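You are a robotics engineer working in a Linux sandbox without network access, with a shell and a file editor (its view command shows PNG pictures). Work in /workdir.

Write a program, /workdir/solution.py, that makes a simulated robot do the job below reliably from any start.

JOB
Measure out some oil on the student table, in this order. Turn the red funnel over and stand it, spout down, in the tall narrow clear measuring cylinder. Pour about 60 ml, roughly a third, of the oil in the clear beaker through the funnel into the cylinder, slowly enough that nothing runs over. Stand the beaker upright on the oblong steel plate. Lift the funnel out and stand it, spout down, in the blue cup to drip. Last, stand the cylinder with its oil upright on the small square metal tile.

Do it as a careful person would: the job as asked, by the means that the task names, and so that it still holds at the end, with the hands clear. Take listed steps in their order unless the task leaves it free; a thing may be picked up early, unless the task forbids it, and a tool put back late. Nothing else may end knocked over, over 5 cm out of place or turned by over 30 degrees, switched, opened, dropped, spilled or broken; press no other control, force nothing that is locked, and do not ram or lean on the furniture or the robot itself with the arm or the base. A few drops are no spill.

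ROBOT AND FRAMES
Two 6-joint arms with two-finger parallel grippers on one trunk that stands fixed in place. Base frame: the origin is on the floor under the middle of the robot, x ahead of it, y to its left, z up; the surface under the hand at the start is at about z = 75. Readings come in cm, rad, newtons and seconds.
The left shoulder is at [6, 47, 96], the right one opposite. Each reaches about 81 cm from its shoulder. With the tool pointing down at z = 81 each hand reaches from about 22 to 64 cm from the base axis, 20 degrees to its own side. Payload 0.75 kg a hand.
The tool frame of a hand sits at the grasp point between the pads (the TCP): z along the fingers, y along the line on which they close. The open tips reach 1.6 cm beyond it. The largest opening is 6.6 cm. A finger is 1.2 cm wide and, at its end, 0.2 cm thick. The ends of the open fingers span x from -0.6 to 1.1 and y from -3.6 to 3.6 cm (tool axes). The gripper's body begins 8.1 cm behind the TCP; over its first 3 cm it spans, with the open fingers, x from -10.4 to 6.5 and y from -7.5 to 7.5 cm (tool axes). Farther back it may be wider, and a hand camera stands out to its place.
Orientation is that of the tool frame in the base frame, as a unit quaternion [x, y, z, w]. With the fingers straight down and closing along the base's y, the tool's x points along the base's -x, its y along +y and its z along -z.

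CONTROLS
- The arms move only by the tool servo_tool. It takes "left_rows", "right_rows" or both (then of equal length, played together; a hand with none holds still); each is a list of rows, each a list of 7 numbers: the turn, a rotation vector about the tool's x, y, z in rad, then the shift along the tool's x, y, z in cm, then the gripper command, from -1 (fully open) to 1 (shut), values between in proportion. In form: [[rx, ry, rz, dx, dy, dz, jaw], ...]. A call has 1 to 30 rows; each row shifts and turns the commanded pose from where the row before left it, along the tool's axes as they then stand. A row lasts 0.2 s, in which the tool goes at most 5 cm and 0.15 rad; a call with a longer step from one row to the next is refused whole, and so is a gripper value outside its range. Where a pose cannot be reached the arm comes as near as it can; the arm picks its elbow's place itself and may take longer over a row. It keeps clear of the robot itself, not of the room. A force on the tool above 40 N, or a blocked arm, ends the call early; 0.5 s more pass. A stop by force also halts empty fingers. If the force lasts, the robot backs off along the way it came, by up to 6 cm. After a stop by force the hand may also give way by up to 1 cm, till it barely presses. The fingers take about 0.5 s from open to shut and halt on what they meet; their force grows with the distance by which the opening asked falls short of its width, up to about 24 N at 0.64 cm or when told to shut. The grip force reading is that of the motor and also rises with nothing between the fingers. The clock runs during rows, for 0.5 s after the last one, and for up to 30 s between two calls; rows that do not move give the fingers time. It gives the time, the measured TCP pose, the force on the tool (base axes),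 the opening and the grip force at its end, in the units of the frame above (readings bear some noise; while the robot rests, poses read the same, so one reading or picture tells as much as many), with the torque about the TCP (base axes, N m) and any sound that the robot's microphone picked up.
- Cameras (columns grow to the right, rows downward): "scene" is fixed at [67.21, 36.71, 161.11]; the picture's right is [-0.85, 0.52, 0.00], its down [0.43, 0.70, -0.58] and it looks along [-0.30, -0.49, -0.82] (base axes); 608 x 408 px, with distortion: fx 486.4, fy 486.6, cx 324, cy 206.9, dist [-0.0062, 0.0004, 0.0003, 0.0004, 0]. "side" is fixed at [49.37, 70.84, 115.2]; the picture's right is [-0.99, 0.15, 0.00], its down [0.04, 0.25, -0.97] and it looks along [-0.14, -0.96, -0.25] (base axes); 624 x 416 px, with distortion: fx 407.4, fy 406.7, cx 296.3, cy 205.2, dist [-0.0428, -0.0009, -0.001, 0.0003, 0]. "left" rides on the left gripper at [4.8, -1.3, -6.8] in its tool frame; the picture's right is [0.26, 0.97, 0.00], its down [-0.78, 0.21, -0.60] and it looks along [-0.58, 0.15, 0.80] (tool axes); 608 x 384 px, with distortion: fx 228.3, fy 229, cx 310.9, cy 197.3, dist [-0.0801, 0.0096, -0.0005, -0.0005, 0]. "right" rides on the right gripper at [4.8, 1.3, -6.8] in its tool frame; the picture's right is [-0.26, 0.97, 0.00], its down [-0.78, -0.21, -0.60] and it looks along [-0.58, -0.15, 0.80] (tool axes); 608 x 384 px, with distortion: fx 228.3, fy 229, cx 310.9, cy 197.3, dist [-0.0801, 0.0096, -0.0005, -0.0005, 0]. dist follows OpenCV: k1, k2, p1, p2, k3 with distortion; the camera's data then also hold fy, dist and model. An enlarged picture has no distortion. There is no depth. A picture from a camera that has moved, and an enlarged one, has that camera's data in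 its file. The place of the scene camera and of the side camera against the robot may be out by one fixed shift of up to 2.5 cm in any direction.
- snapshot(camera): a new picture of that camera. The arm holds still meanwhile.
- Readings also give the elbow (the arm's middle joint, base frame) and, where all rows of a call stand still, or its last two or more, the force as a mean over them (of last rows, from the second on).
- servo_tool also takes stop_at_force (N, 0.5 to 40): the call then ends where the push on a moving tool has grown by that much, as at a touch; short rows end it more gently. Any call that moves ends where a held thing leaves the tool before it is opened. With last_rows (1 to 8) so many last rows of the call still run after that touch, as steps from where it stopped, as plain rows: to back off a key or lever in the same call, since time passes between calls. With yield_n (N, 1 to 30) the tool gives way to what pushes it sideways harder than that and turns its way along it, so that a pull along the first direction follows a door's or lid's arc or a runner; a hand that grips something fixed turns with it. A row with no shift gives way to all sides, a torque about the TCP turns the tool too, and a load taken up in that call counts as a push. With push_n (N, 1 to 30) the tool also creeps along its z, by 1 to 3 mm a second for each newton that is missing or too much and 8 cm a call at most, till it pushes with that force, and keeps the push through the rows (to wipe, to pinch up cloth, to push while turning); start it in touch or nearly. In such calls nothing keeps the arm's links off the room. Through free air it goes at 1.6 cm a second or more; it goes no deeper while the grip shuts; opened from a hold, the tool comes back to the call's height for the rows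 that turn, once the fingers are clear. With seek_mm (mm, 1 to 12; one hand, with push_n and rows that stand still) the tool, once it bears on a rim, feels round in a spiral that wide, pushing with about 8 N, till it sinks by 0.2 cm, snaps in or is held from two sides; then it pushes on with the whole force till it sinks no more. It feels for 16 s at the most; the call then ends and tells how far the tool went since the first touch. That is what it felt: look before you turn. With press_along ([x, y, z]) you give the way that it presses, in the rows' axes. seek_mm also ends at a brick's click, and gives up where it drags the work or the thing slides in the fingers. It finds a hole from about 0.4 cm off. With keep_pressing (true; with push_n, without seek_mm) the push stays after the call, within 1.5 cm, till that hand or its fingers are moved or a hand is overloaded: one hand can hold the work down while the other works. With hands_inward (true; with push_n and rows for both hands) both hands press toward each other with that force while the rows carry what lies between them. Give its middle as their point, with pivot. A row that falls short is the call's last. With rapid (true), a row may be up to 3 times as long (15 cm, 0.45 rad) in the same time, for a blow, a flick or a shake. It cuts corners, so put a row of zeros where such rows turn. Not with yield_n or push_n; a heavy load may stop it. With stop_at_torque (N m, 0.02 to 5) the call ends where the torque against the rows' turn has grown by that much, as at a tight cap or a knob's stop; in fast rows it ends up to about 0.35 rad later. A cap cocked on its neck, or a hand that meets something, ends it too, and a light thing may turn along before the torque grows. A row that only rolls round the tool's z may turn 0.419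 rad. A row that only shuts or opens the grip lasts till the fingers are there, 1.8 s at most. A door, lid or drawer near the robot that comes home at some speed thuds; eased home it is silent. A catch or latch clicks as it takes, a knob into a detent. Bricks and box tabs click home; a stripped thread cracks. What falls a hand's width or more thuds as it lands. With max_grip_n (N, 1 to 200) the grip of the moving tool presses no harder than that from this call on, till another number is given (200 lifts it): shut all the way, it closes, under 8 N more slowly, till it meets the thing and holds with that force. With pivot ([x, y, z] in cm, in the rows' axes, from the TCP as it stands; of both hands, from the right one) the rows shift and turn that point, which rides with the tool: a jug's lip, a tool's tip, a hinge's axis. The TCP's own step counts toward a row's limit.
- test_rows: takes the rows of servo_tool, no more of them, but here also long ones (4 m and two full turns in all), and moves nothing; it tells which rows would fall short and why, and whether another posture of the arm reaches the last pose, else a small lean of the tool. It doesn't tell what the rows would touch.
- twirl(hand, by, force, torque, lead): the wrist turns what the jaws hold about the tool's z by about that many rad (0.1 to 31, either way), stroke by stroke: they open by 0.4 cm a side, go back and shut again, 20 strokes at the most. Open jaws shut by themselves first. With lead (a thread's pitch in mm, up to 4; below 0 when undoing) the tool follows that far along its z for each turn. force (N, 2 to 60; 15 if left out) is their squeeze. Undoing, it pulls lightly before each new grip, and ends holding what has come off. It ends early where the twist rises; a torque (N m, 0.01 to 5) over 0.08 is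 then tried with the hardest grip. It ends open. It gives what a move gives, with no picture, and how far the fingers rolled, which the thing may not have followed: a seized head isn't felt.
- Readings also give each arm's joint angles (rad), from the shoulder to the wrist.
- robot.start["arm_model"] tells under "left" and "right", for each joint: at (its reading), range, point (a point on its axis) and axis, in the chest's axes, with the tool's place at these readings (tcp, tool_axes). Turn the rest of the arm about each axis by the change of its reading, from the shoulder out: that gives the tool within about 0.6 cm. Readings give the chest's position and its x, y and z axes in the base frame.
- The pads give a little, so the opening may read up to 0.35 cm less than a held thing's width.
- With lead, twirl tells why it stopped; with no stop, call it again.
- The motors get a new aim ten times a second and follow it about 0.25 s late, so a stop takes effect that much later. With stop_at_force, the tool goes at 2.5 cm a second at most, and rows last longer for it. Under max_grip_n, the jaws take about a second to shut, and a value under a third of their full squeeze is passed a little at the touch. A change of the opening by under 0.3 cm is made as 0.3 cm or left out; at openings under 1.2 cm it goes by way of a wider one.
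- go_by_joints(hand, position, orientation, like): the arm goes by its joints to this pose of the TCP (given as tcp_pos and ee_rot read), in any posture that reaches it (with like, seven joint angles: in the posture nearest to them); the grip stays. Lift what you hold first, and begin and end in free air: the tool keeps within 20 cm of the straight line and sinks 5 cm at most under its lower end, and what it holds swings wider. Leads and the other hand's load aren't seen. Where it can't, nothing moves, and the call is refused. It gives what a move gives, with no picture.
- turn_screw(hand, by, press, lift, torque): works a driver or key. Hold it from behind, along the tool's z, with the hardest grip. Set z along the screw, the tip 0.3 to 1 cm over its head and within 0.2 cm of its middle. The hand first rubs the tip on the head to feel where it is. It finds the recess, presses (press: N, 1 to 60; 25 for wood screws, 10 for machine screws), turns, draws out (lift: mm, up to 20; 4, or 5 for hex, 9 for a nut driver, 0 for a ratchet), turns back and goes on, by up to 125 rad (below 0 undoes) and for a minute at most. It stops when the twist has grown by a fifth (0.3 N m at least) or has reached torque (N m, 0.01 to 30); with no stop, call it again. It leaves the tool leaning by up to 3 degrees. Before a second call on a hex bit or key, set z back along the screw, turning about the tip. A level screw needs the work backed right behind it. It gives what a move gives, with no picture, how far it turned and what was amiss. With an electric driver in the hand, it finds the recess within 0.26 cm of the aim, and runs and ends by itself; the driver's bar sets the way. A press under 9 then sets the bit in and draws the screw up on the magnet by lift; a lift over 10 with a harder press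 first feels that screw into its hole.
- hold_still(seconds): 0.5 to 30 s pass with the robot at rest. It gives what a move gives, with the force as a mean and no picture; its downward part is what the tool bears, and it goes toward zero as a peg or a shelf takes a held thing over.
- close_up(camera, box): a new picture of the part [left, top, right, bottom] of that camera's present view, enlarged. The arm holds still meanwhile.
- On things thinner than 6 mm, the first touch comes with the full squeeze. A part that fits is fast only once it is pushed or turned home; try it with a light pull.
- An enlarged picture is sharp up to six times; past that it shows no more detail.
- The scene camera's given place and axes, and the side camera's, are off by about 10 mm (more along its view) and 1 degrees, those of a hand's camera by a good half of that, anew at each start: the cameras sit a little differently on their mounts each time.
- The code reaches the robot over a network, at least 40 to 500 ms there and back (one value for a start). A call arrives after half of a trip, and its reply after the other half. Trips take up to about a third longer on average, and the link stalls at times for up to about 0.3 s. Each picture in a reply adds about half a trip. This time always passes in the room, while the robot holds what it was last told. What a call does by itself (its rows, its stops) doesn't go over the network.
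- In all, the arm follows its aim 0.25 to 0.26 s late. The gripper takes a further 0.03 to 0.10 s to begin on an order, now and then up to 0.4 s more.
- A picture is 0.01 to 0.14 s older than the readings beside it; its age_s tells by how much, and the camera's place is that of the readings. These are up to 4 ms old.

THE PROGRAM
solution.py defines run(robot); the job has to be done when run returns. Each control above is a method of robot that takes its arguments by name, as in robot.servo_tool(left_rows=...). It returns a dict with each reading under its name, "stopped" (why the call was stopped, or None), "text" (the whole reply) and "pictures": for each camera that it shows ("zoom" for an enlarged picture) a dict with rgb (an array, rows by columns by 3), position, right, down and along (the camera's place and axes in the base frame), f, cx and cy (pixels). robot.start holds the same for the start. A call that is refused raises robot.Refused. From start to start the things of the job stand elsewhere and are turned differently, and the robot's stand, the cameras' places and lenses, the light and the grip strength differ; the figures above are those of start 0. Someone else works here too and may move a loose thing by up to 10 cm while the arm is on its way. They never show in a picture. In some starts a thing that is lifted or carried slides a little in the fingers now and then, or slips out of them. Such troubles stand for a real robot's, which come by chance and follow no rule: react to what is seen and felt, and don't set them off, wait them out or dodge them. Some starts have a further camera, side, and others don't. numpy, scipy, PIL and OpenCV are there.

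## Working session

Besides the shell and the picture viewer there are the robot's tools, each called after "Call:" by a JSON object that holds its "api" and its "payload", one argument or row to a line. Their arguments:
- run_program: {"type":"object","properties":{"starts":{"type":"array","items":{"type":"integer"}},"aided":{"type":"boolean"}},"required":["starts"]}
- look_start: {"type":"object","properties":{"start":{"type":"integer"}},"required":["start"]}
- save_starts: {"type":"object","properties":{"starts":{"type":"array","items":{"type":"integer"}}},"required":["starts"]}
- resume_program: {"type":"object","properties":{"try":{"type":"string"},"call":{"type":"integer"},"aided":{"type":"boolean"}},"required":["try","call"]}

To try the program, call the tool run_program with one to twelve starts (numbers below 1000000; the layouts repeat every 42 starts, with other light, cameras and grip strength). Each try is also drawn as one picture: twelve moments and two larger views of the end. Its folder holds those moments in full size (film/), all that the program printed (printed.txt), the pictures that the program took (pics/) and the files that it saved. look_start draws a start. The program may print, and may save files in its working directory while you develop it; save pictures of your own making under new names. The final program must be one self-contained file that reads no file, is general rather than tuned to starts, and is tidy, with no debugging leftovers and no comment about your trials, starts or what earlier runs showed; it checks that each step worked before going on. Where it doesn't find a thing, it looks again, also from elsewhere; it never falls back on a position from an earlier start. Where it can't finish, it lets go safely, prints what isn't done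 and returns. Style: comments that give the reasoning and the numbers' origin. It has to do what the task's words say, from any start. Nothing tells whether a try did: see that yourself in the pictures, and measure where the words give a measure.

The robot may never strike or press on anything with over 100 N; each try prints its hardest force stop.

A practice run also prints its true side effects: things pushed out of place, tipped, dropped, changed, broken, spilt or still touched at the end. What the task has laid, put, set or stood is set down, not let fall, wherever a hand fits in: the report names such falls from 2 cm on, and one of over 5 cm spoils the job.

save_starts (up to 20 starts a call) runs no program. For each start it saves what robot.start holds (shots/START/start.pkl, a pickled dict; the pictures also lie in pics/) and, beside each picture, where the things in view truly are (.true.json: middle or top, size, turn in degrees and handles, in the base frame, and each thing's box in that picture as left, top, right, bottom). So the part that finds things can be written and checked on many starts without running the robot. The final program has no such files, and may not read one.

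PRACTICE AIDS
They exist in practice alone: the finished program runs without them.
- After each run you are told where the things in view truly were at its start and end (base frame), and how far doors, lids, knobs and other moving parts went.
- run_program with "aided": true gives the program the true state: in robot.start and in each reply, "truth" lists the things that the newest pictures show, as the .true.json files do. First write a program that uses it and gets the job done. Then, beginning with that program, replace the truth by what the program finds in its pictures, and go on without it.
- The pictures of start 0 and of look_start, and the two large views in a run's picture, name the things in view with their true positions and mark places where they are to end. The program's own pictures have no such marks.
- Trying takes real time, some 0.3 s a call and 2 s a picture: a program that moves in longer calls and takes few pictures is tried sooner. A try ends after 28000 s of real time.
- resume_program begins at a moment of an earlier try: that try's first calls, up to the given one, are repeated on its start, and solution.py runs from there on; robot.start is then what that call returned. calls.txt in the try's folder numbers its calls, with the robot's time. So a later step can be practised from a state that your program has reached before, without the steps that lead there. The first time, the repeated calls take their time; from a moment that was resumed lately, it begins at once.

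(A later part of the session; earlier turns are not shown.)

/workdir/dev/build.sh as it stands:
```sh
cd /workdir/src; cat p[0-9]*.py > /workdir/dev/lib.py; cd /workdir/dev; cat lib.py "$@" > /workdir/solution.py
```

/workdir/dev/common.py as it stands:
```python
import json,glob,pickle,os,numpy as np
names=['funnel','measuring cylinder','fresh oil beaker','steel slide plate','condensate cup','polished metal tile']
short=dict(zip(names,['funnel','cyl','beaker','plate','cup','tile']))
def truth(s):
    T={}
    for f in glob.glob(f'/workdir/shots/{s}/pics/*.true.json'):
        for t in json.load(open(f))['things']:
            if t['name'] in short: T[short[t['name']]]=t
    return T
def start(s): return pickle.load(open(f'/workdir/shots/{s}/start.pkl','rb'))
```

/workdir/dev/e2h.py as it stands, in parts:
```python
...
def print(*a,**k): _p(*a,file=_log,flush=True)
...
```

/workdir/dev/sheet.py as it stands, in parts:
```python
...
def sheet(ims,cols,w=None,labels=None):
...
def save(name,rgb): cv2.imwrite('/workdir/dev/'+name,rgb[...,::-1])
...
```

```bash
cd /workdir; cat src/p7_job.py
```

```text
# ---------------------------------------------------------------------------
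# The job
# ---------------------------------------------------------------------------

HOVER = 7.0  # how far back from a grip the hand stops to look
# How far a thing is raised to come free: the funnel's spout reaches 8.6 cm down into the cup.
LIFT = {"funnel": 10.0, "beaker": 4.5, "cylinder": 4.5}
WANTED = 60.0  # ml
MENISCUS = 0.1  # the level is seen about this much higher than the volume makes it
POUR_TILTS = np.radians([0, 16, 32, 46, 58, 70])


class Job(Workplace):
    def __init__(self, robot):
        super().__init__(robot)
        self.grips = dict.fromkeys(HANDS, BY_WAIST)  # the kind of grip that each hand last went for
        self.oil = None     # ml in the beaker before pouring
        self.poured = 0.0
        self.pouring_over = False

    # -- rating picks and places, by (wrist bend, grip, heading) --

    def rate_picks(self, planner, name, grips):
        T = planner.things[name] @ HEADINGS @ grips.poses[:, None]
        merit, q = planner.rate(np.stack([grips.backed(T, HOVER), grips.backed(T, 3.0), T, raised(T, LIFT[name] / 2),
                                          raised(T, LIFT[name])], -3), opening=grips.opening, target=name)
        if grips is BY_RIM:
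            merit[..., self.near_tab(bearing(HEADINGS[:, :3, 0]))] = -np.inf
        return merit - grips.penalties[:, None] - 0.2 * np.nan_to_num(travel(q[..., 0, :], planner.start)), q

    def near_tab(self, angles):
        return np.abs(wrap(angles[:, None] - self.world.tab_places())).min(1) < 0.6

    def rate_places(self, hand, name, grips, goal, poses=None):
        """Rates setting a thing down at goal and drawing back; poses stand in for the grips' own."""
        planner = self.planner(hand)
        planner.things[name] = goal
        T = goal @ HEADINGS @ (grips.poses if poses is None else poses)[:, None]
        return planner.rate(np.stack([raised(T, LIFT[name]), raised(T, LIFT[name] / 2), T, grips.backed(T, 3.0),
                                      grips.backed(T, HOVER)], -3), opening=grips.opening, target=name)

    def rate_held_place(self, name, goal):
        hand = self.world.holder[name]
        merit, q = self.rate_places(hand, name, self.grips[hand], goal, invert(self.in_hand(name))[None])
        return merit - 0.7 * np.nan_to_num(travel(q[..., 0, :], self.planner(hand).start)), q

    # -- picking and placing --

    def pick(self, name, grips, outlook):
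        """Lifts a thing.  outlook(hand) gives, for each grip, the merit of what is to follow with it."""
        hands = self.free_hands()
        rated = [self.rate_picks(self.planner(hand), name, grips) for hand in hands]
        merits = np.array([merit + np.reshape(outlook(hand), (-1, 1)) for hand, (merit, _) in zip(hands, rated)])
        choices = self.ranked(merits)
        if not choices:
            raise Trouble(f"no hand can get at the {name}")
        which, bend, grip, heading = choices[0]
        hand, q = hands[which], rated[which][1][bend, grip, heading]
        self.watch(OTHER[hand], self.marks(name), q[:3])
        self.grip(hand, grips.opening)
        self.go_near(hand, q[0], name)
        self.close_in(hand, name, grips, HEADINGS[heading] @ grips.poses[grip])
        self.glide(hand, raised(self.tool(hand), LIFT[name]), 0.2)
        self.check_hold(name)

    def close_in(self, hand, name, grips, grip):
        """Brings the fingers onto a thing in three steps, aiming anew from a picture before each, and shuts them."""
        world = self.world
        self.grips[hand] = grips
        for back, within in ((4.7, 0.3), (2.4, 0.15)):
            self.confirm([hand], name)
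            self.glide(hand, grips.backed(world.pose(name) @ grip, back), settle=within)
        self.look(hand)
        self.glide(hand, world.pose(name) @ grip, 0.12)
        self.grip(hand, 0.0, 5)
        if not self.holds(hand):
            if name not in world.holder:
                self.lost.add(name)
            raise Trouble(f"the {name} is not between the fingers")
        world.hand_over(name, hand)
        world.loosen(name, 0.3 * LOOSE)  # the pads draw it into line

    def holds(self, hand):
        least, most = self.grips[hand].widths
        return least < self.arms[hand].opening < most

    def check_hold(self, name, *others):
        """Sees where a thing now sits in the fingers, since it may have slid or dropped, and that others are in place."""
        hand = self.world.holder[name]
        if not self.holds(hand):
            raise Trouble(f"the {name} has slipped out")
        self.confirm([hand, OTHER[hand]], *others)

    def set_down(self, name, support=None, spot=None):
        """Carries a held thing over its support, or a spot on the table, and sets it down there."""
        world = self.world
        hand = world.holder[name]
        grips, supports = self.grips[hand], [support] if support else []

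        def goal():
            return self.seat(support) if support else spot
        merits, q = self.rate_held_place(name, goal())
        choices = self.ranked(merits)
        if not choices:
            raise Trouble(f"the {name} cannot be brought to the {support or 'table'}")
        heading, q = HEADINGS[choices[0][2]], q[choices[0]]

        def tool_at(height):
            return raised(goal() @ heading @ invert(self.in_hand(name)), height)
        self.watch(OTHER[hand], np.vstack([self.marks(name, goal()), *map(self.marks, supports)]), q[:3], (0.4, 0.75))
        # A lean of 0.15 rad leaves the oil 2 cm under the beaker's rim.
        self.go_near(hand, q[0], support or name, 0.7, 0.15 if name in GLASSES else None)
        self.check_hold(name, *supports)
        self.glide(hand, tool_at(LIFT[name]), settle=0.3)
        self.glide(hand, tool_at(1.5), settle=0.15)
        self.check_hold(name)
        # Heights are known to about 2 mm: a glass is pressed that far home, the funnel settles by itself.
        self.glide(hand, tool_at(0.2 if name == "funnel" else -0.2), 0.08)
        self.let_go(name, goal() @ heading)

    def let_go(self, name, T):
        """Opens on a thing that stands at T, and sees it stay there as the fingers draw back."""
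        world = self.world
        hand = world.holder[name]
        grips, pose = self.grips[hand], self.tool(hand)
        self.grip(hand, grips.opening, 5)
        world.put(name, T, 0.2 * LOOSE if name == "funnel" else 0.3 * World.STANDING)
        if grips is BY_FOOT:
            # The open fingers barely clear the beaker.  If it comes along, it is slid back, and they go lower.
            for sink in (0.3, 0.7, 1.1):
                self.glide(hand, raised(pose, -sink), 0.1)
                self.glide(hand, raised(grips.backed(pose, 2.4), -sink), 0.1)
                if name in self.look(OTHER[hand], hand)[0] and length(world.place(name) - T[:3, 3]) < 1.3:
                    break
                world.put(name, T, 0.3 * World.STANDING)
            else:
                self.glide(hand, grips.backed(pose, 3.0), 0.1)
        self.glide(hand, grips.backed(pose, HOVER), 0.2)
        self.confirm([OTHER[hand]], name)
        self.grip(hand, FULL_OPENING)

    def move(self, name, grips, support=None, spot=None):
        """Stands a glass on a slab or at a spot."""
        if name not in self.world.holder:
            goal = self.seat(support) if support else spot
            self.pick(name, grips, lambda hand: self.rate_places(hand, name, grips, goal)[0].max((0, 2)))
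        self.set_down(name, support, spot)

    def free_spots(self, name):
        """Places on the bare table among the things of the job, where nothing else lies, nearest first."""
        world = self.world
        spots = np.array([[x, y, TABLE] for x in range(28, 60, 2) for y in range(-14, 30, 2)], float)
        things = [other for other in world.anchor if other not in world.holder]
        hull = cv2.convexHull(np.float32([world.place(other)[:2] for other in things]))
        room = np.min([distance_to(other, apply(invert(world.pose(other)), spots)) - (2 if other in SLAB else 6)
                       for other in things if other != name], 0)
        inside = np.array([cv2.pointPolygonTest(hull, tuple(spot[:2]), True) for spot in spots])
        spots = spots[(room > PROFILE[name][0, 1]) & (inside > -3)]
        return at(spots[np.argsort(length(spots - world.place(name)))])

    # -- the funnel --

    def funnel_into(self, vessel):
        world = self.world

        def seats(hand):
            # A hand that cannot reach the vessel can still pass the funnel on, at a cost.
            return np.maximum(self.rate_places(hand, "funnel", BY_RIM, self.seat(vessel))[0].max((0, 2)), -20)
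        if "funnel" not in world.holder:
            if world.pose("funnel")[2, 2] > 0.8:
                # On its mouth it offers only the spout, but fingers on the spout cannot enter the
                # vessel, so the other hand will take it over by the rim.
                self.pick("funnel", BY_SPOUT, lambda hand: seats(OTHER[hand]).max())
            else:
                self.pick("funnel", BY_RIM, seats)
        for _ in range(2):
            giver = world.holder["funnel"]
            if self.grips[giver] is BY_SPOUT or not self.ranked(self.rate_held_place("funnel", self.seat(vessel))[0]):
                self.pass_funnel(giver, seats(OTHER[giver]))
        self.set_down("funnel", vessel)

    def pass_funnel(self, giver, outlook):
        """The other hand takes the funnel over by its rim, in the air; outlook holds a merit for each grip."""
        world, taker, rng, count = self.world, OTHER[giver], self.rng, 5000
        give, take, grips = self.planner(giver), self.planner(taker), self.grips[giver]
        take.things.pop("funnel")
        # The funnel is shown mouth up, leaning toward the taker, in the space between the two arms.
        places = rng.uniform([27, -8, 108], [45, 12, 122], (count, 3)) * [1, SIDE[taker], 1]
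        toward = bearing(SHOULDER[taker] - places) + rng.uniform(-0.8, 0.8, count)
        lean, spin = rng.uniform(0, 0.9 if grips is BY_SPOUT else 0.3, count), rng.uniform(-np.pi, np.pi, count)
        shown = at(places) @ turn(Z, toward) @ turn(Y, lean) @ turn(X, np.pi) @ turn(Z, spin)
        held = shown @ invert(self.in_hand("funnel"))
        merit_a, qa = give.rate(np.stack([held, grips.backed(held, HOVER)], 1), opening=grips.opening)
        around, which = rng.uniform(-0.9, 0.9, count), rng.integers(len(BY_RIM.poses), size=count)
        pinch = turn(Z, around - spin) @ BY_RIM.poses[which]
        merit_b, qb = take.rate(np.stack([BY_RIM.backed(shown @ pinch, HOVER), shown @ pinch], 1), opening=BY_RIM.opening)
        merit_a -= 0.4 * np.nan_to_num(travel(qa[..., 0, :], give.start))
        merit_b -= 0.4 * np.nan_to_num(travel(qb[..., 0, :], take.start))
        qa, qb = qa[merit_a.argmax(0), np.arange(count)], qb[merit_b.argmax(0), np.arange(count)]
        merits = merit_a.max(0) + merit_b.max(0) + (outlook - BY_RIM.penalties)[which]
        merits -= 3 * np.abs(np.sin(lean) * np.sin(around))  # its weight should not twist the pinch
        merits[self.near_tab(around - spin)] = -np.inf
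        for best, in self.ranked(merits):
            if gap_between(give.spheres(qa[best, 0], grips.opening), take.spheres(qb[best, 1], BY_RIM.opening)) > 3:
                break
        else:
            raise Trouble("no way to hand the funnel over")
        self.watch(taker, apply(shown[best], surface_spheres("funnel")[::5, :3]), [qa[best, 0]], (0.0, 0.6))
        self.go(giver, qa[best, 0])
        self.check_hold("funnel")
        self.grip(taker, BY_RIM.opening)
        slid = at(world.place("funnel") - shown[best, :3, 3]) @ shown[best] @ invert(world.pose("funnel"))
        if length(world.place("funnel") - places[best]) > 3 or length(to_six(slid)[3:]) > 0.25:
            raise Trouble("the funnel has slid in the fingers")
        self.go(taker, qb[best, 0])
        self.close_in(taker, "funnel", BY_RIM, pinch[best])
        self.draw_back(giver)
        self.check_hold("funnel")

    def draw_back(self, hand):
        """Opens a hand and takes it back along the way it came."""
        grips = self.grips[hand]
        self.grip(hand, grips.opening)
        self.glide(hand, grips.backed(self.tool(hand), HOVER))
        self.grip(hand, FULL_OPENING)

    # -- pouring --

    @staticmethod
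    def pour_poses(mouth, heading, tilts):
        """Beaker poses that pour along heading (a turn about z) into the funnel whose mouth is at that place."""
        # Slow oil runs back 2 to 3 cm along the glass, so the lip is held only 1 cm short of the
        # axis; and as low as lets the wall, with a finger under it, pass over the rim.
        height = np.minimum(9 * np.cos(tilts), 4.8 / np.tan(np.maximum(tilts, 0.01))) + 2.4
        return at(mouth) @ heading @ shift(-1.0, 0, height) @ turn(Y, tilts) @ shift(-radius("beaker", 9.0), 0, -9.0)

    def rate_pours(self, hand, poses, cylinder):
        """Merits (bend, grip, twist, heading), postures and twists of pouring into a cylinder with that pose."""
        planner = self.planner(hand)
        funnel = raised(cylinder, FUNNEL_REST["cylinder"]) @ turn(Y, np.pi)
        if not self.rests("funnel", "cylinder"):
            planner.things.update(cylinder=cylinder, funnel=funnel)
        planner.things.pop("beaker", None)
        angles = np.radians([-120, -90, -60, -30, 30, 60, 90, 120])
        beaker, twists = self.pour_poses(funnel[:3, 3], HEADINGS[:, None], POUR_TILTS), turn(Z, angles)
        merit, q = planner.rate(beaker @ (twists @ poses[:, None])[:, :, None, None], opening=6.3)
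        merit[..., planner.gap_to_things(moved_spheres(beaker, surface_spheres("beaker")), ["funnel"]).min(1) < 0.8] = -np.inf
        # Poured by rolling the hand, the oil's weight cannot swing the beaker about the pads.
        return merit - 1.5 * np.abs(np.cos(angles))[:, None], q, twists

    def bring_cylinder_near(self):
        """Stands the cylinder nearer if the hand that serves the beaker and the plate cannot pour into it."""
        world = self.world
        hand = min(HANDS, key=lambda h: max(length(world.place(name) - SHOULDER[h]) for name in ("beaker", "plate")))

        def merit(T):
            return self.rate_pours(hand, BY_FOOT.poses[::2], T)[0].max()
        if "cylinder" not in world.holder and merit(at(world.place("cylinder"))) > -7:
            return
        # Pouring is easy up to 64 cm from the shoulder.
        spots = [T for T in self.free_spots("cylinder") if length((T[:3, 3] - SHOULDER[hand])[:2]) < 64][:24:2]
        if not spots:
            raise Trouble("no room to stand the cylinder within reach")
        self.move("cylinder", BY_WAIST, spot=max(spots, key=lambda T: merit(T) - 0.1 * length(T[:3, 3] - world.place("cylinder"))))

    def pour(self):
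        world = self.world
        cylinder = at(world.place("cylinder"))
        if "beaker" not in world.holder:
            self.pick("beaker", BY_FOOT, lambda hand: self.rate_pours(hand, BY_FOOT.poses, cylinder)[0].max((0, 2, 3))
                      + self.rate_places(hand, "beaker", BY_FOOT, self.seat("plate"))[0].max((0, 2)))
        hand = world.holder["beaker"]
        grip = invert(self.in_hand("beaker"))
        facing = turn(Z, -bearing(grip[:3, 2]))
        merits, q, twists = self.rate_pours(hand, (facing @ grip)[None], cylinder)
        choices = self.ranked(merits - 0.5 * np.nan_to_num(travel(q[..., 0, :], self.planner(hand).start)))
        if not choices:
            raise Trouble("the beaker cannot be tipped over the funnel")
        spin, heading, q = twists[choices[0][2]] @ facing, HEADINGS[choices[0][3]], q[choices[0]]
        foot = self.marks("cylinder")[:4]
        gauge = np.vstack([foot, foot + 7 * UP])
        # What matters most to see is the oil's level, so its marks count twice.
        self.watch(OTHER[hand], np.vstack([gauge, gauge, self.marks("funnel")[:4], self.marks(
            "beaker", self.pour_poses(world.place("funnel"), heading, 0.0))[::2]]), q, (0.25, 0.55))
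        self.go_near(hand, q[0], "funnel", 0.6, 0.15)
        self.check_hold("beaker", "funnel", "cylinder")
        self.dose(hand, heading, spin)

    def dose(self, hand, heading, spin):
        """Tips the beaker step by step, while the other hand reads the oil's level in enlarged pictures."""
        world, other, tilt = self.world, OTHER[hand], 0.0

        def tool_at(tilts):
            return self.pour_poses(world.place("funnel"), heading, tilts) @ spin @ invert(self.in_hand("beaker"))

        def tip(goal, pace):
            nonlocal tilt
            path = self.planner(hand).along(tool_at(np.linspace(tilt, goal, 2 + int(abs(goal - tilt) / 0.02))[1:]))
            tilt = goal
            self.follow(hand, path, pace)
        view, foot = self.view(other), self.marks("cylinder")[:4]
        corners = view.project(apply(invert(world.camera(view)), np.vstack([foot - UP, foot + 11 * UP])))
        box = np.append(np.maximum(corners.min(0) - 8, 0), np.minimum(corners.max(0) + 8, view.rgb.shape[1::-1]))

        def zoom():
            return self.view(other, self.robot.close_up(camera=other, box=box.astype(int).tolist())["pictures"]["zoom"])
        self.glide(hand, tool_at(0.0), settle=0.3)
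        tip(0.4, 0.3)  # even a beaker 0.85 full holds its oil up to here
        before, known = zoom(), max(world.fill["cylinder"], FLOOR)
        self.sight(before, "cylinder")
        seen_from = invert(world.camera(before)) @ world.pose("cylinder")
        if self.oil is None:
            self.oil = np.interp(world.fill["beaker"], LEVELS, volumes("beaker"))

        def measure():
            world.fill["cylinder"] = oil_level(before, zoom(), seen_from, known)
            self.poured = np.interp(world.fill["cylinder"] - MENISCUS, LEVELS, volumes("cylinder"))
        try:
            tilts = np.linspace(1.4, 0.1, 131)
            # The beaker's own level, good to 20 ml, ends the pour should the cylinder's fail to show.
            while self.poured < WANTED - 3 and beaker_holds(tilt) > max(self.oil - WANTED - 30, 25):
                # No step can overshoot: it frees 30 ml at the most, and less than is still missing.
                step = min(30.0, 0.9 * (WANTED - self.poured))
                tip(np.interp(beaker_holds(tilt) - step, beaker_holds(tilts), tilts), 0.1)
                for _ in range(5):
                    last = self.poured
                    self.robot.hold_still(seconds=4.0)
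                    measure()
                    if self.poured < last + 3 or self.poured > WANTED - 3:
                        break
        finally:
            if self.holds(hand):
                world.fill["beaker"] = min(world.fill["beaker"], np.interp(beaker_holds(tilt), volumes("beaker"), LEVELS))
                self.glide(hand, tool_at(max(tilt - 0.2, 0.0)), 0.3)
                tilt = max(tilt - 0.2, 0.0)
                tip(0.0, 0.3)
        self.robot.hold_still(seconds=4.0)  # the funnel drains
        measure()
        self.pouring_over = True

    # -- the whole --

    def rests(self, name, support):
        """Whether the thing was last seen standing on the slab or in the vessel."""
        world = self.world
        if {name, support} & (self.lost | set(world.holder)):
            return False
        T, seat = world.pose(name), self.seat(support)
        return length(T[:3, 3] - seat[:3, 3]) < (1.4 if support in SLAB else 2.5) and T[2, 2] * seat[2, 2] > 0.9

    def set_up(self):
        if "funnel" not in self.world.holder:
            self.bring_cylinder_near()
        self.funnel_into("cylinder")

    def steps_left(self):
        """What is still to do, in its order: the words, the things it may have in hand, and what does it."""
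        steps = [
            (self.pouring_over or self.rests("funnel", "cylinder"),
             "stand the funnel in the cylinder", {"funnel", "cylinder"}, self.set_up),
            (self.pouring_over, "pour the oil", {"beaker"}, self.pour),
            (self.rests("beaker", "plate"),
             "stand the beaker on the plate", {"beaker"}, lambda: self.move("beaker", BY_FOOT, "plate")),
            (self.rests("funnel", "cup"), "stand the funnel in the cup", {"funnel"}, lambda: self.funnel_into("cup")),
            (self.rests("cylinder", "tile"),
             "stand the cylinder on the tile", {"cylinder"}, lambda: self.move("cylinder", BY_WAIST, "tile"))]
        return [step[1:] for step in steps if not step[0]]

    def next_step(self):
        _, things, action = self.steps_left()[0]
        if set(self.world.holder) - things:
            self.put_away()
        else:
            action()

    def recover(self):
        """After a trouble: notes what has dropped, draws empty hands back and finds what is lost."""
        world = self.world
        self.sync()
        for name, hand in list(world.holder.items()):
            if not self.holds(hand):
                world.hand_over(name, None)
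                self.lost.add(name)
        for hand in self.free_hands():
            planner = self.planner(hand)
            if planner.gap(planner.start) < 1.5:
                self.draw_back(hand)
            self.grip(hand, FULL_OPENING)
        if self.lost:
            self.look_around()
        for name in world.holder:
            self.check_hold(name)

    def stand_clear(self):
        """Takes the empty hands up and away, and looks the table over from there."""
        for hand in self.free_hands():
            self.go(hand, overlook(hand, *OVERLOOKS[-1]))
        self.confirm(HANDS)

    def put_away(self):
        """Lets go of whatever is held, where it can stand."""
        for name, hand in list(self.world.holder.items()):
            places = [dict(spot=spot) for spot in self.free_spots(name)[:40:8]]
            if name == "funnel":
                places = places if self.grips[hand] is BY_SPOUT else [dict(support=vessel) for vessel in FUNNEL_REST]
            for place in places:
                if name not in self.world.holder or self.attempt(lambda: self.set_down(name, **place)):
                    break

    def attempt(self, action):
        """Tells whether the action went through."""
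        try:
            action()
            return True
        except (Trouble, self.robot.Refused) as trouble:
            print(f"Trouble: {trouble}")
            return False

    def run(self):
        """Does the steps in turn.  After a trouble it takes stock, and goes on from how things stand then."""
        calm = self.attempt(self.survey) and not self.lost
        for _ in range(30):  # five steps and the last look, with room for a dozen troubles
            if not calm:
                calm = self.attempt(self.recover)
            elif self.steps_left():
                calm = self.attempt(self.next_step)
                self.whim = 0.0 if calm else self.whim + 0.4
            else:
                calm = self.attempt(self.stand_clear)
                if calm and not self.steps_left():
                    break
        else:
            self.put_away()
            self.attempt(self.stand_clear)
        left = [words for words, _, _ in self.steps_left()]
        print(f"Poured about {self.poured:.0f} ml.", "Not done: " + "; ".join(left) + "." if left else "All is done.")


def run(robot):
    Job(robot).run()
```

```bash
cd /workdir; cat dev/dbg.py dev/rep.py dev/mock.py dev/mm.sh dev/probe2.py; ls runs | tail -30
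```

```text
# ===== development wrapper =====
import pickle,time,traceback,sys
np.set_printoptions(precision=2,suppress=True,linewidth=220)
_log=open('log.txt','w')
def say(*a): print(*a,file=_log,flush=True)
LONG=dict(zip(['funnel','measuring cylinder','fresh oil beaker','steel slide plate','condensate cup','polished metal tile'],['funnel','cylinder','beaker','plate','cup','tile']))
class Spy:
    def __init__(s,r): s.r=r; s.start=r.start; s.Refused=r.Refused; s.n=0; s.t=0; s.truth={}; s.pics=0; s.note(r.start)
    def note(s,rep):
        s.t=rep.get('time',s.t)
        for t in rep.get('truth',[]):
            if t['name'] in LONG:
                n=LONG[t['name']]; o=s.truth.get(n)
                if o is not None and JOB and n not in JOB[0].world.holder and (np.abs(np.subtract(o['centre'],t['centre'])).max()>0.25 or abs(o['tilt']-t['tilt'])>2): say('   TRUTH',s.n,n,o['centre'],'->',t['centre'],'tilt',t['tilt'],'yaw',o['yaw'],t['yaw'])
                s.truth[n]=t
        if rep.get('stopped'): say('   STOPPED',s.n,rep['stopped'])
        for l in rep.get('text','').split('\n'):
            if 'sound' in l.lower() or 'heard' in l.lower(): say('   SOUND',s.n,l[:200])
    def __getattr__(s,k):
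        def f(**a):
            rep=getattr(s.r,k)(**a); s.n+=1; s.note(rep); return rep
        return f
JOB=[]
_init=Job.__init__
def init(s,robot): _init(s,robot); JOB.append(s)
Job.__init__=init
def centre_of(w,n):
    T=w.pose(n); h=SLAB[n][2]/2 if n in SLAB else PROFILE[n][-1,0]/2
    p=np.array([0,0,h,1.])
    if n=='funnel':
        a=np.angle(np.exp(1j*w.tab_places()).sum()); p[:2]=np.cos(a),np.sin(a)
    return (T@p)[:3],np.degrees(np.arccos(min(1,abs(T[2,2]))))
FITS=[]; VIEWS=[]
_fit=World.fit
def fit(s,view,name,*a,**k):
    f=_fit(s,view,name,*a,**k); f.ok=False; FITS.append(f); return f
World.fit=fit
_acc=World.accept
def acc(s,f): f.ok=True; _acc(s,f)
World.accept=acc
def paint(im,f):
    if f.seen<12: return
    for p,n,h in zip(f.pixels,f.normals,getattr(f,'hits',[0]*999)):
        a=tuple(np.round(p*16).astype(int).tolist()); b=tuple(np.round((p+2.5*n)*16).astype(int).tolist())
        cv2.line(im,a,b,((0,255,0) if f.ok else (255,255,0)) if h else (255,0,255),1,cv2.LINE_AA,4)
def report(s,tag):
    views=[]
    for f in FITS:
        if not any(f.view is v for v in views): views.append(f.view)
    for v in views:
        im=v.rgb.astype(np.uint8); o=''
        for f in FITS:
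            if f.view is v and (f.ok or not any(g.ok and g.view is v and g.name==f.name for g in FITS)):
                paint(im,f)
                if f.share>0.2: o+=f' {f.name[:3]}{"" if f.ok else "!"}{"*" if np.any(f.doubt) else ""} {f.matched}/{f.seen}'+(f'(m{np.sqrt(f.change@np.linalg.solve(f.prior,f.change)):.0f})' if f.ok and f.change@np.linalg.solve(f.prior,f.change)>12 else '')
        k=v.number; cv2.imwrite(f'v{k:03d}.jpg',im[...,::-1])
        if tag!='survey': say(f'   v{k} {v.hand[0]}',o)
    FITS.clear(); o=''
    for n,t in s.robot.truth.items():
        if n in s.world.anchor and (n in s.world.holder or tag=='survey'):
            c,tl=centre_of(s.world,n); o+=f' {n[:3]} {c-t["centre"]}'+(f' tilt {tl:.0f}/{t["tilt"]} z{t["foot_top_z"][0]}' if n in s.world.holder else '')
    if o: say('   err',o)
import copy
def wrap_(cls,name,after=None,quiet=False):
    f=getattr(cls,name)
    def g(s,*a,**k):
        if not quiet: say(f'[{s.robot.n} t{s.robot.t:.0f}]',name,*[x for x in a if isinstance(x,(str,float,int))])
        r=f(s,*a,**k)
        if after: after(s,r,*a)
        return r
    setattr(cls,name,g)
wrap_(Job,'look',lambda s,r,*a:report(s,''),True); wrap_(Job,'survey',lambda s,r,*a:report(s,'survey'))
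wrap_(Job,'look_around',lambda s,r,*a:report(s,'survey'))
for n in ['pick','set_down','pass_funnel','pour','dose','recover','let_go','put_away','stand_clear']: wrap_(Job,n)
_loc=Job.locate
def loc(s,views,name):
    k=len(FITS); _loc(s,views,name); FITS[k:]=[f for f in FITS[k:] if f.ok]
    if s.robot.n>14 or name in s.lost: say('   locate',name,'LOST' if name in s.lost else s.world.place(name))
Job.locate=loc
wrap_(Job,'follow',lambda s,r,h,p,pace,*a:pace>0.5 and say(f'  [{s.robot.n}] go',h[0],s.arms[h].q,'tcp',s.world.tool(h)[:3,3].round(0),'miss %.2f'%s.arms[h].miss()),True)
wrap_(Job,'grip',lambda s,r,h,w,*a:w==0 and say(f'  [{s.robot.n}] shut',h,s.arms[h].opening,'miss %.2f'%s.arms[h].miss()),True)
_lev=oil_level
def oil_level(before,view,T,known):
    s=JOB[0]; r=_lev(before,view,T,known); tilt=np.arccos(s.world.pose('beaker')[2,2].clip(-1,1)); im=view.rgb.astype(np.uint8)
    for p in view.project(apply(T,ring(radius('cylinder',r)-WALL,r,np.arange(24)*np.pi/12)[0])): cv2.circle(im,tuple(p.round().astype(int).tolist()),1,(0,255,0),-1)
    cv2.imwrite(f'v{view.number:03d}.jpg',im[...,::-1])
    say(f'   [{s.robot.n} t{s.robot.t:.0f}] v{view.number} tilt {np.degrees(tilt):.1f}/{s.robot.truth.get("beaker",{}).get("tilt")} holds {beaker_holds(tilt):.0f} of {s.oil:.0f} level {r:.2f} ml {np.interp(r-MENISCUS,LEVELS,volumes("cylinder")):.1f}')
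    return r
def attempt(s,action):
    try: action(); return True
    except (Trouble,s.robot.Refused) as t:
        report(s,'survey'); say(f'[{s.robot.n}] TROUBLE',t,[f.name for f in traceback.extract_tb(sys.exc_info()[2]) if f.name not in('g','f','attempt','<lambda>')]); print('Trouble:',t); return False
Job.attempt=attempt
DUMP=[]
_view=Job.view
def view(s,hand,picture=None):
    v=_view(s,hand,picture); d={k:x for k,x in v.__dict__.items() if k not in('rgb','brightness','clear','cache')}
    v.number=len(DUMP); cv2.imwrite(f'r{v.number:03d}.png',v.rgb.astype(np.uint8)[...,::-1])
    DUMP.append((s.robot.n,d,copy.deepcopy(s.world.__dict__) if hasattr(s,'world') else None,copy.deepcopy(s.robot.truth)))
    return v
Job.view=view
_run=run
def run(robot):
    t0=time.time(); c0=time.process_time()
    try: _run(Spy(robot))
    except Exception: say(traceback.format_exc()[-900:]); print('EXC',traceback.format_exc()[-200:])
    pickle.dump(DUMP,open('dump.pkl','wb'))
    import resource; say('real',round(time.time()-t0),'cpu',round(time.process_time()-c0),'MB',resource.getrusage(0).ru_maxrss//1024)
from lib import *
from sheet import *
import pickle,copy
np.set_printoptions(precision=2,suppress=True,linewidth=200)
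def dump(run): return pickle.load(open(f'/workdir/runs/{run}/dump.pkl','rb'))
def world_of(d):
    w=World(d['mounts']); w.__dict__.update(copy.deepcopy(d)); return w
def view_of(run,D,i):
    d=D[i][1]; rgb=cv2.imread(f'/workdir/runs/{run}/r{i:03d}.png')[...,::-1]
    pic=dict(rgb=rgb,f=d['focal'][0],fy=d['focal'][1],cx=d['centre'][0],cy=d['centre'][1],dist=d['distortion'],right=[1,0,0],down=[0,1,0],along=[0,0,1],position=[0,0,0])
    v=View(d['hand'],pic,d['q'],d['openings'],np.eye(4)); v.creep=d['creep']; return v
def paint(im,f,ok=True):
    if f.seen<12: return
    for p,n,h in zip(f.pixels,f.normals,getattr(f,'hits',[0]*999)):
        a=tuple(np.round(p*16).astype(int).tolist()); b=tuple(np.round((p+2.5*n)*16).astype(int).tolist())
        cv2.line(im,a,b,((0,255,0) if ok else (255,255,0)) if h else (255,0,255),1,cv2.LINE_AA,4)
# kinematic mock: the world model is the truth
import lib,sys,time,traceback,resource
from lib import *
from common import truth,start
np.set_printoptions(precision=2,suppress=True,linewidth=200)
lib.SAG*=0; lib.FRICTION*=0; lib.FRICTION_PER_LOAD*=0
class Robot:
    class Refused(Exception): pass
    def __init__(s,st): s.start=st; s.calls=0; s.t=0; s.pics=0
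    def hold_still(s,seconds): s.t+=seconds
    def close_up(s,**k): s.pics+=1; return {'pictures':{'zoom':None}}
LOG=[]
def send(a,commands,jaw):
    J=a.robot.job; w=J.world; a.robot.calls+=1; a.robot.t+=0.2*len(commands)+1
    jaw=np.atleast_1d(jaw)[-1]
    if np.abs(commands-a.q).max()>1e-6:
        p=Planner(w,a.hand,a.q,J.openings(),None)
        sp=p.spheres(commands,a.opening); g=gap_between(sp,p.other_arm).min()
        J.worst['arms']=min(J.worst['arms'],g); J.worst['room']=min(J.worst['room'],joint_room(commands).min())
        J.worst['body']=min(J.worst['body'],p.gap_to_things(sp[...,10:,:],list(p.things)).min())
        J.worst['table']=min(J.worst['table'],(sp[...,2]-sp[...,3]).min()-TABLE)
        if p.load and p.load[0] in GLASSES and not J.dosing: J.worst['lean']=min(J.worst['lean'],-np.degrees(np.arccos((p.tool(commands)@p.load[1])[:,2,2].min().clip(-1,1))))
    a.q=a.command=commands[-1].copy(); a.jaw=jaw
    a.opening=(1-jaw)/2*6.6 if jaw<0.99 else np.mean(J.grips[a.hand].widths)
def jump(a,q): a.q=np.array(q); a.goal=a.q.copy(); a.command=a.q.copy()
Arm.send=send; Arm.jump=jump
class M(Job):
    dosing=False
    def survey(s):
        for h,a in s.arms.items(): a.jump(overlook(h,*OVERLOOKS[-1]))
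        s.sync()
        for n,t in s.T.items():
            n={'cyl':'cylinder'}.get(n,n); T=shift(t['centre'][0],t['centre'][1],75)@turn(Z,np.radians(t['yaw']))
            if n=='funnel': T=T@shift(x=-1.0)
            s.world.put(n,T,0.1*World.STANDING)
        s.world.tab_votes[0]=5; s.lost=set()
    def look(s,*h): s.robot.pics+=len(h); return set(THINGS),set()
    def sight(s,*a): pass
    def view(s,hand,p=None):
        v=View(hand,s.robot.start['pictures'][hand],dict(s.world.q),s.openings(),s.world.mounts[hand]); v.creep=np.eye(4); return v
    def dose(s,hand,*a):
        s.dosing=True; s.maxt=0; LOG.append('dose:'+hand[0]); Job.dose(s,hand,*a); s.dosing=False
    def ranked(s,m):
        r=Job.ranked(s,m); f=sys._getframe(1).f_code.co_name
        if r and f!='<listcomp>': LOG.append(f'{f[:5]}{m[r[0]]:.0f}')
        return r
    def pick(s,n,g,o): LOG.append('|'+n[:3]); Job.pick(s,n,g,o); LOG.append(s.world.holder[n][0].upper())
    def attempt(s,a):
        try: a(); return True
        except Trouble as t: LOG.append(f'\n      TROUBLE {t} @{[f.name for f in traceback.extract_tb(sys.exc_info()[2])][2:]}'); return False
def level(*a):
    J=CUR[0]; J.maxt=max(J.maxt,np.arccos(J.world.pose('beaker')[2,2].clip(-1,1)))
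    return np.interp(max(J.true_oil-beaker_holds(J.maxt),0),volumes('cylinder'),LEVELS)+MENISCUS
lib.oil_level=level
CUR=[None]
def go(k,T=None):
    r=Robot(start(k)); J=M(r); r.job=J; CUR[0]=J; J.T=T or truth(k); J.true_oil=135; J.worst=dict(arms=99,room=9,body=99,table=99,lean=0)
    if len(J.T)<6: print(k,'incomplete truth',list(J.T)); return
    LOG.clear(); t0=time.time(); print(k,end=' ')
    try: J.run()
    except Exception: print(traceback.format_exc()[-800:])
    print('   ',' '.join(LOG),'\n    ',' '.join(f'{a} {b:.2f}' for a,b in J.worst.items()),f'calls {r.calls} pics {r.pics} t {r.t:.0f} cpu {time.time()-t0:.0f} MB',resource.getrusage(0).ru_maxrss//1024,flush=True)
if __name__=='__main__':
    for k in map(int,sys.argv[1:]): go(k)
sed -e 's/ watch[0-9]*//g; s/funne-\?[0-9]* //g' $1 | awk '{printf "%s%s", (/^[0-9]/?"\n":" "), $0}' | sed -e 's/  */ /g; s/Poured about//; s/All is done.//; s/calls.*cpu/cpu/'
def run(robot):
    hand='left' if robot.start['left_gripper_width']<6 else 'right'
    a=Arm(robot,hand); a.jaw=1.0; T=forward(hand,a.q)
    for h in HANDS: robot.snapshot(camera=h)
    up=T[:3,:3].T@UP
    robot.servo_tool(**{hand+'_rows':[[0,0,0,*(0.8*up),1]]*10})
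    for i in range(4):
        robot.servo_tool(**{hand+'_rows':[[0,0,-0.02,0,0,0,1]]*28})
    r=robot.hold_still(seconds=30); print([t for t in r.get('truth',[]) if 'cyl' in t['name']])
    r=robot.snapshot(camera=hand); print([t for t in r.get('truth',[]) if 'cyl' in t['name']])
013_start111
014_start19
015_start200
015_start201
015_start202
015_start203
015_start204
015_start205
015_start206
015_start207
015_start208
015_start209
015_start211
015_start212
016_start252
016_start256
016_start261
016_start264
016_start268
016_start272
016_start275
016_start281
017_start252
017_start268
017_start272
018_start275
019_start264
020_start256
021_start264
022_start256
```

```bash
cd /workdir; bash dev/build.sh; grep -n -A60 "\] pour" runs/016_start264/log.txt | cut -c1-200 | head -120; cat runs/019_start264/printed.txt | cut -c1-400; ls runs/019_start264 runs/021_start264
```

```text
46:[67 t140] pour
47-[67 t140] pick beaker
48-  [68] go r [ 0.53  0.53  1.23  0.91  1.03 -1.35] tcp [ 49.  -6. 100.] miss 0.63
49-  [70] go l [ 0.65  0.08  2.38  0.16 -0.48 -0.48] tcp [44. 21. 94.] miss 0.28
50-   v27 r  cup!* 12/13 cup!* 12/13 fun* 57/59 pla* 52/52 cyl* 43/54 bea* 62/64
51-  [72] go l [ 0.6   0.45  2.5   0.2  -0.79 -0.09] tcp [42. 27. 80.] miss 0.19
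52-   v28 l  fun* 27/27 til* 23/23 cyl* 18/23 bea* 45/58
53-   v29 l  fun* 23/26 til* 17/17 cyl!* 8/13 bea* 42/58
54-   v30 l  fun* 19/23 til!* 0/9 bea* 52/58
55-  [82] shut left 6.26 miss 0.16
56-   v31 l  cup* 21/21 cyl* 18/20 bea* 38/54
57-   v32 r  cup* 14/14 fun* 59/59 pla* 52/52 cyl* 44/53 bea* 45/54
58-   err  bea [ 0.6  -1.24  0.15] tilt 3/1 z78.8
59-  [86] go r [ 0.48  0.44  1.41  0.77  0.85 -1.18] tcp [ 51. -12.  98.] miss 0.31
60-  [87] go l [ 0.37  0.31  1.91  0.49  0.07 -0.51] tcp [57. 27. 92.] miss 0.72
61-   v33 r  cup* 52/52 fun* 65/70 pla* 52/52 til* 28/28 cyl* 44/54 bea* 18/21
62-   err  bea [ 0.68 -0.92  0.12] tilt 7/8 z87.9
63-  [89] go l [ 0.36  0.42  1.43  0.99  0.78 -1.33] tcp [ 57.  15. 102.] miss 0.57
64-   v34 l  fun* 28/30 bea* 32/56
65-   v35 r  cup* 52/52 fun* 68/70 pla* 51/52 til* 28/28 cyl* 44/54 bea* 40/60
66-   err  bea [1.41 0.79 0.03] tilt 6/4 z98.7
67-[91 t184] dose left
68-   [100 t208] v38 tilt 36.6/40 holds 174 of 154 level 0.25 ml 0.3
69-   [103 t218] v39 tilt 47.2/51 holds 145 of 154 level 1.65 ml 17.1
70-   [105 t223] v40 tilt 47.2/51 holds 145 of 154 level 0.25 ml 0.3
71-   [108 t232] v41 tilt 54.9/58 holds 116 of 154 level 1.93 ml 20.8
72-   [110 t236] v42 tilt 54.9/58 holds 116 of 154 level 1.79 ml 19.0
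73-   [113 t245] v43 tilt 61.5/65 holds 85 of 154 level 3.75 ml 45.5
74-   [115 t249] v44 tilt 61.5/65 holds 85 of 154 level 3.87 ml 47.1
75-   [118 t256] v45 tilt 64.0/68 holds 74 of 154 level 4.67 ml 58.3
76-   [123 t275] v46 tilt 0.3/3 holds 242 of 154 level 4.47 ml 55.5
77-[123 t275] set_down beaker plate
78-  [124] go r [ 0.38  0.85  0.56  0.69  1.25 -0.97] tcp [ 62. -13. 102.] miss 0.58
79-  [125] go l [ 0.19  0.63  1.27  1.03  0.77 -1.57] tcp [65. 23. 96.] miss 0.37
80-   v37 r  cyl* 32/43
81-   v47 r  cup* 16/17 fun* 51/54 pla* 52/52 cyl* 51/70 bea* 45/51
82-   err  bea [ 0.96 -0.25  0.03] tilt 7/4 z93.0
83-  [127] go l [ 0.34  0.98  1.02  1.04  0.62 -1.51] tcp [67. 15. 84.] miss 0.43
84-   v48 l  cup* 25/25 pla* 28/28 bea* 36/52
85-   v49 r  cup* 16/16 fun* 52/54 pla* 46/46 cyl* 56/70 bea* 39/48
86-   err  bea [ 0.62 -0.56 -0.12] tilt 5/3 z80.6
87-   v50 l  cup* 23/23 pla* 22/26 bea* 42/52
88-   v51 r  cup* 18/18 fun* 50/52 pla* 43/43 cyl* 52/70 bea* 36/49
89-   err  bea [ 0.65 -0.65 -0.08] tilt 0/2 z78.0
90-[138 t301] let_go beaker
91-   v52 r  cup* 18/18 fun* 49/51 pla* 40/40 cyl* 54/70 bea* 42/60
92-   v53 l  cup* 17/18 pla* 40/40 cyl!* 14/18 bea* 43/54
93-   v54 r  cup* 18/18 fun* 49/51 pla* 42/42 cyl* 50/70 bea* 50/60
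94-[147 t319] pick funnel
95-  [148] go l [-0.    0.5   1.06  0.84  1.56 -1.61] tcp [ 57.  32. 107.] miss 0.48
96-  [150] go r [0.56 0.56 1.02 0.81 0.67 0.71] tcp [ 57.  -4. 109.] miss 0.52
97-   v55 l  cup* 50/50 fun* 69/72 pla* 15/15 til!* 0/11 til!* 0/11 cyl* 56/58 bea* 38/44
98-  [152] go r [0.77 0.6  1.22 0.97 0.47 1.41] tcp [ 48.   5. 100.] miss 0.41
99-   v56 r  cup* 27/27 fun* 40/44 til* 16/16 cyl!* 24/55 cyl!* 27/53
100-   v57 r  cup* 24/24 fun* 37/40 til* 12/12 cyl!* 24/54 cyl!* 25/51
101-   v58 r  cup* 12/15 fun* 34/35 til!* 0/9 cyl!* 11/53 cyl!* 22/44
102-  [165] shut right 0.61 miss 0.38
103-   v59 r  cup!* 0/11 fun* 25/25
104-   v60 l  cup* 52/52 pla!* 13/13 pla!* 13/13 cyl* 52/65 bea* 35/40 fun* 58/59
105-   err  fun [ 0.45 -0.86  0.13] tilt 3/178 z94.5
106-[169 t363] set_down funnel cup
[{'name': 'measuring cylinder', 'centre': [55.5, 11.3, 97.8], 'size': [5.2, 5.1, 17.0], 'yaw': 100.0, 'tilt': 132, 'foot_top_z': [90.1, 105.5]}]
runs/019_start264:
calls.txt
film
film.png
pics
printed.txt
solution.py

runs/021_start264:
calls.txt
film
film.png
pics
printed.txt
solution.py
```

```bash
cd /workdir; cat dev/sheet.py dev/sh.py; for r in 016_start275 016_start256 016_start281 016_start261 016_start272; do echo $r; grep "level" runs/$r/log.txt | cut -c1-120; done
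```

```text
import sys,cv2,numpy as np
from common import *
def sheet(ims,cols,w=None,labels=None):
    if w is None: w=max(i.shape[1] for i in ims)
    out=[]
    ims=[cv2.resize(i,(w,int(i.shape[0]*w/i.shape[1])),interpolation=cv2.INTER_AREA if i.shape[1]>w else cv2.INTER_CUBIC) for i in ims]
    h=max(i.shape[0] for i in ims)
    rows=(len(ims)+cols-1)//cols
    S=np.zeros((rows*h,cols*w,3),np.uint8)
    for k,i in enumerate(ims):
        r,c=divmod(k,cols); S[r*h:r*h+i.shape[0],c*w:c*w+w]=i
        if labels: cv2.putText(S,str(labels[k]),(c*w+4,r*h+16),0,0.5,(255,255,0),1,cv2.LINE_AA)
    return S
def save(name,rgb): cv2.imwrite('/workdir/dev/'+name,rgb[...,::-1])
if __name__=='__main__':
    cam=sys.argv[1]; ss=list(map(int,sys.argv[2:]))
    save('sheet.png',sheet([start(s)['pictures'][cam]['rgb'] for s in ss],3,608,ss))
import sys,glob
from sheet import *
run=sys.argv[1]; cols=int(sys.argv[2]); ks=sys.argv[3:]
ims=[]
for k in ks:
    f=f'/workdir/runs/{run}/v{int(k):03d}.jpg' if k.isdigit() else glob.glob(f'/workdir/runs/{run}/{k}*g')[0]
    ims.append(cv2.imread(f)[...,::-1])
save('s1.png',sheet(ims,cols,608 if cols>1 else None,ks))
016_start275
   [107 t251] v38 tilt 37.1/36 holds 173 of 154 level 0.25 ml 0.3
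   [110 t263] v39 tilt 47.7/47 holds 143 of 154 level 0.25 ml 0.3
   [113 t273] v40 tilt 55.3/55 holds 114 of 154 level 1.97 ml 21.3
   [115 t278] v41 tilt 55.3/55 holds 114 of 154 level 1.91 ml 20.6
   [118 t288] v42 tilt 61.8/61 holds 84 of 154 level 4.03 ml 49.4
   [120 t293] v43 tilt 61.8/61 holds 84 of 154 level 4.01 ml 49.1
   [123 t301] v44 tilt 64.1/64 holds 74 of 154 level 4.89 ml 61.4
   [128 t320] v45 tilt 0.3/1 holds 242 of 154 level 4.87 ml 61.2
016_start256
   [103 t234] v38 tilt 36.8/36 holds 174 of 154 level 0.25 ml 0.3
   [107 t247] v39 tilt 47.1/47 holds 145 of 154 level 0.25 ml 0.3
   [110 t257] v40 tilt 55.0/55 holds 116 of 154 level 1.67 ml 17.4
   [112 t262] v41 tilt 55.0/55 holds 116 of 154 level 2.07 ml 22.7
   [114 t267] v42 tilt 55.0/55 holds 116 of 154 level 2.01 ml 21.9
   [117 t276] v43 tilt 61.2/61 holds 87 of 154 level 4.01 ml 49.1
   [119 t281] v44 tilt 61.2/61 holds 87 of 154 level 3.89 ml 47.4
   [122 t288] v45 tilt 63.4/64 holds 76 of 154 level 4.65 ml 58.0
   [128 t310] v46 tilt 0.2/1 holds 243 of 154 level 4.69 ml 58.6
016_start281
   [108 t279] v38 tilt 36.9/32 holds 173 of 154 level 0.25 ml 0.3
   [111 t291] v39 tilt 48.0/43 holds 142 of 154 level 0.25 ml 0.3
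   [114 t302] v40 tilt 55.8/51 holds 112 of 154 level 1.11 ml 10.1
   [116 t308] v41 tilt 55.8/51 holds 112 of 154 level 1.37 ml 13.4
   [118 t313] v42 tilt 55.8/51 holds 112 of 154 level 1.37 ml 13.4
   [121 t324] v43 tilt 62.2/58 holds 82 of 154 level 3.11 ml 36.7
   [123 t329] v44 tilt 62.2/58 holds 82 of 154 level 3.41 ml 40.8
   [125 t335] v45 tilt 62.2/58 holds 82 of 154 level 3.31 ml 39.4
   [128 t344] v46 tilt 66.3/62 holds 64 of 154 level 4.61 ml 57.5
   [133 t364] v47 tilt 0.6/4 holds 242 of 154 level 4.61 ml 57.5
016_start261
   [200 t438] v73 tilt 36.9/35 holds 173 of 154 level 0.25 ml 0.3
   [204 t453] v74 tilt 47.6/46 holds 143 of 154 level 0.25 ml 0.3
   [208 t467] v75 tilt 55.6/54 holds 113 of 154 level 0.93 ml 7.7
   [210 t472] v76 tilt 55.6/54 holds 113 of 154 level 1.19 ml 11.1
   [212 t478] v77 tilt 55.6/54 holds 113 of 154 level 1.05 ml 9.3
   [216 t490] v78 tilt 61.9/60 holds 84 of 154 level 2.67 ml 30.7
   [218 t495] v79 tilt 61.9/60 holds 84 of 154 level 2.55 ml 29.1
   [221 t507] v80 tilt 68.0/66 holds 56 of 154 level 4.57 ml 56.9
   [223 t512] v81 tilt 68.0/67 holds 56 of 154 level 4.67 ml 58.3
   [229 t536] v82 tilt 0.3/2 holds 242 of 154 level 4.57 ml 56.9
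016_start272
   [99 t250] v39 tilt 37.3/38 holds 173 of 147 level 0.25 ml 0.3
   [102 t262] v40 tilt 47.8/49 holds 143 of 147 level 0.25 ml 0.3
   [106 t276] v41 tilt 55.9/57 holds 112 of 147 level 1.75 ml 18.4
   [108 t281] v42 tilt 55.9/57 holds 112 of 147 level 1.99 ml 21.6
   [110 t287] v43 tilt 55.9/57 holds 112 of 147 level 1.97 ml 21.3
   [114 t300] v44 tilt 62.1/64 holds 83 of 147 level 3.59 ml 43.3
   [116 t306] v45 tilt 62.1/64 holds 83 of 147 level 3.41 ml 40.8
   [119 t318] v46 tilt 65.9/67 holds 65 of 147 level 4.65 ml 58.0
   [124 t340] v47 tilt 0.6/3 holds 242 of 147 level 4.51 ml 56.1
```

```bash
cd /workdir/dev; python - <<'E'
from sheet import *
ims=[cv2.imread(f'/workdir/runs/016_start264/v{k:03d}.jpg')[...,::-1] for k in (38,39,40,41,42,44,45,46)]
print(ims[0].shape)
ims2=[cv2.imread(f'/workdir/runs/016_start256/v{k:03d}.jpg')[...,::-1] for k in (38,39,40,41,42,44,45,46)]
save('s1.png',sheet(ims+ims2,8,220,[38,39,40,41,42,44,45,46]*2))
E
```

```text
(384, 608, 3)
```

View /workdir/dev/s1.png

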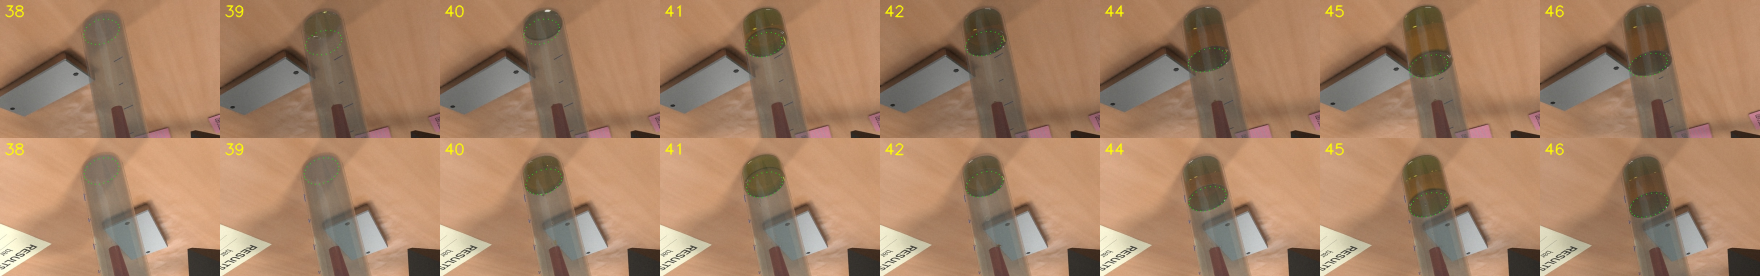

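```bash
cd /workdir/dev; python - <<'E'
from sheet import *
ims=[cv2.imread(f'/workdir/runs/016_start{s}/r{k:03d}.png')[...,::-1][:,130:450] for s,k in ((264,45),(264,46),(256,46),(275,45))]
save('s1.png',sheet(ims,4,480))
E
cat /workdir/runs/019_start264/calls.txt | tail -12; ls /workdir/runs/019_start264/film /workdir/runs/019_start264/pics
```

```text
207 424.7 s servo_tool
208 424.8 s snapshot
209 429.9 s servo_tool
210 432.1 s servo_tool
211 435.8 s servo_tool
212 435.9 s snapshot
213 436.4 s snapshot
214 438.9 s servo_tool
215 445.1 s servo_tool
216 451.2 s servo_tool
217 457.5 s servo_tool
218 478.0 s hold_still
/workdir/runs/019_start264/film:
00_0s.png
01_36s.png
02_56s.png
03_84s.png
04_112s.png
05_139s.png
06_179s.png
07_213s.png
08_271s.png
09_336s.png
10_395s.png
11_478s.png

/workdir/runs/019_start264/pics:
251_right.json
251_right.png
```

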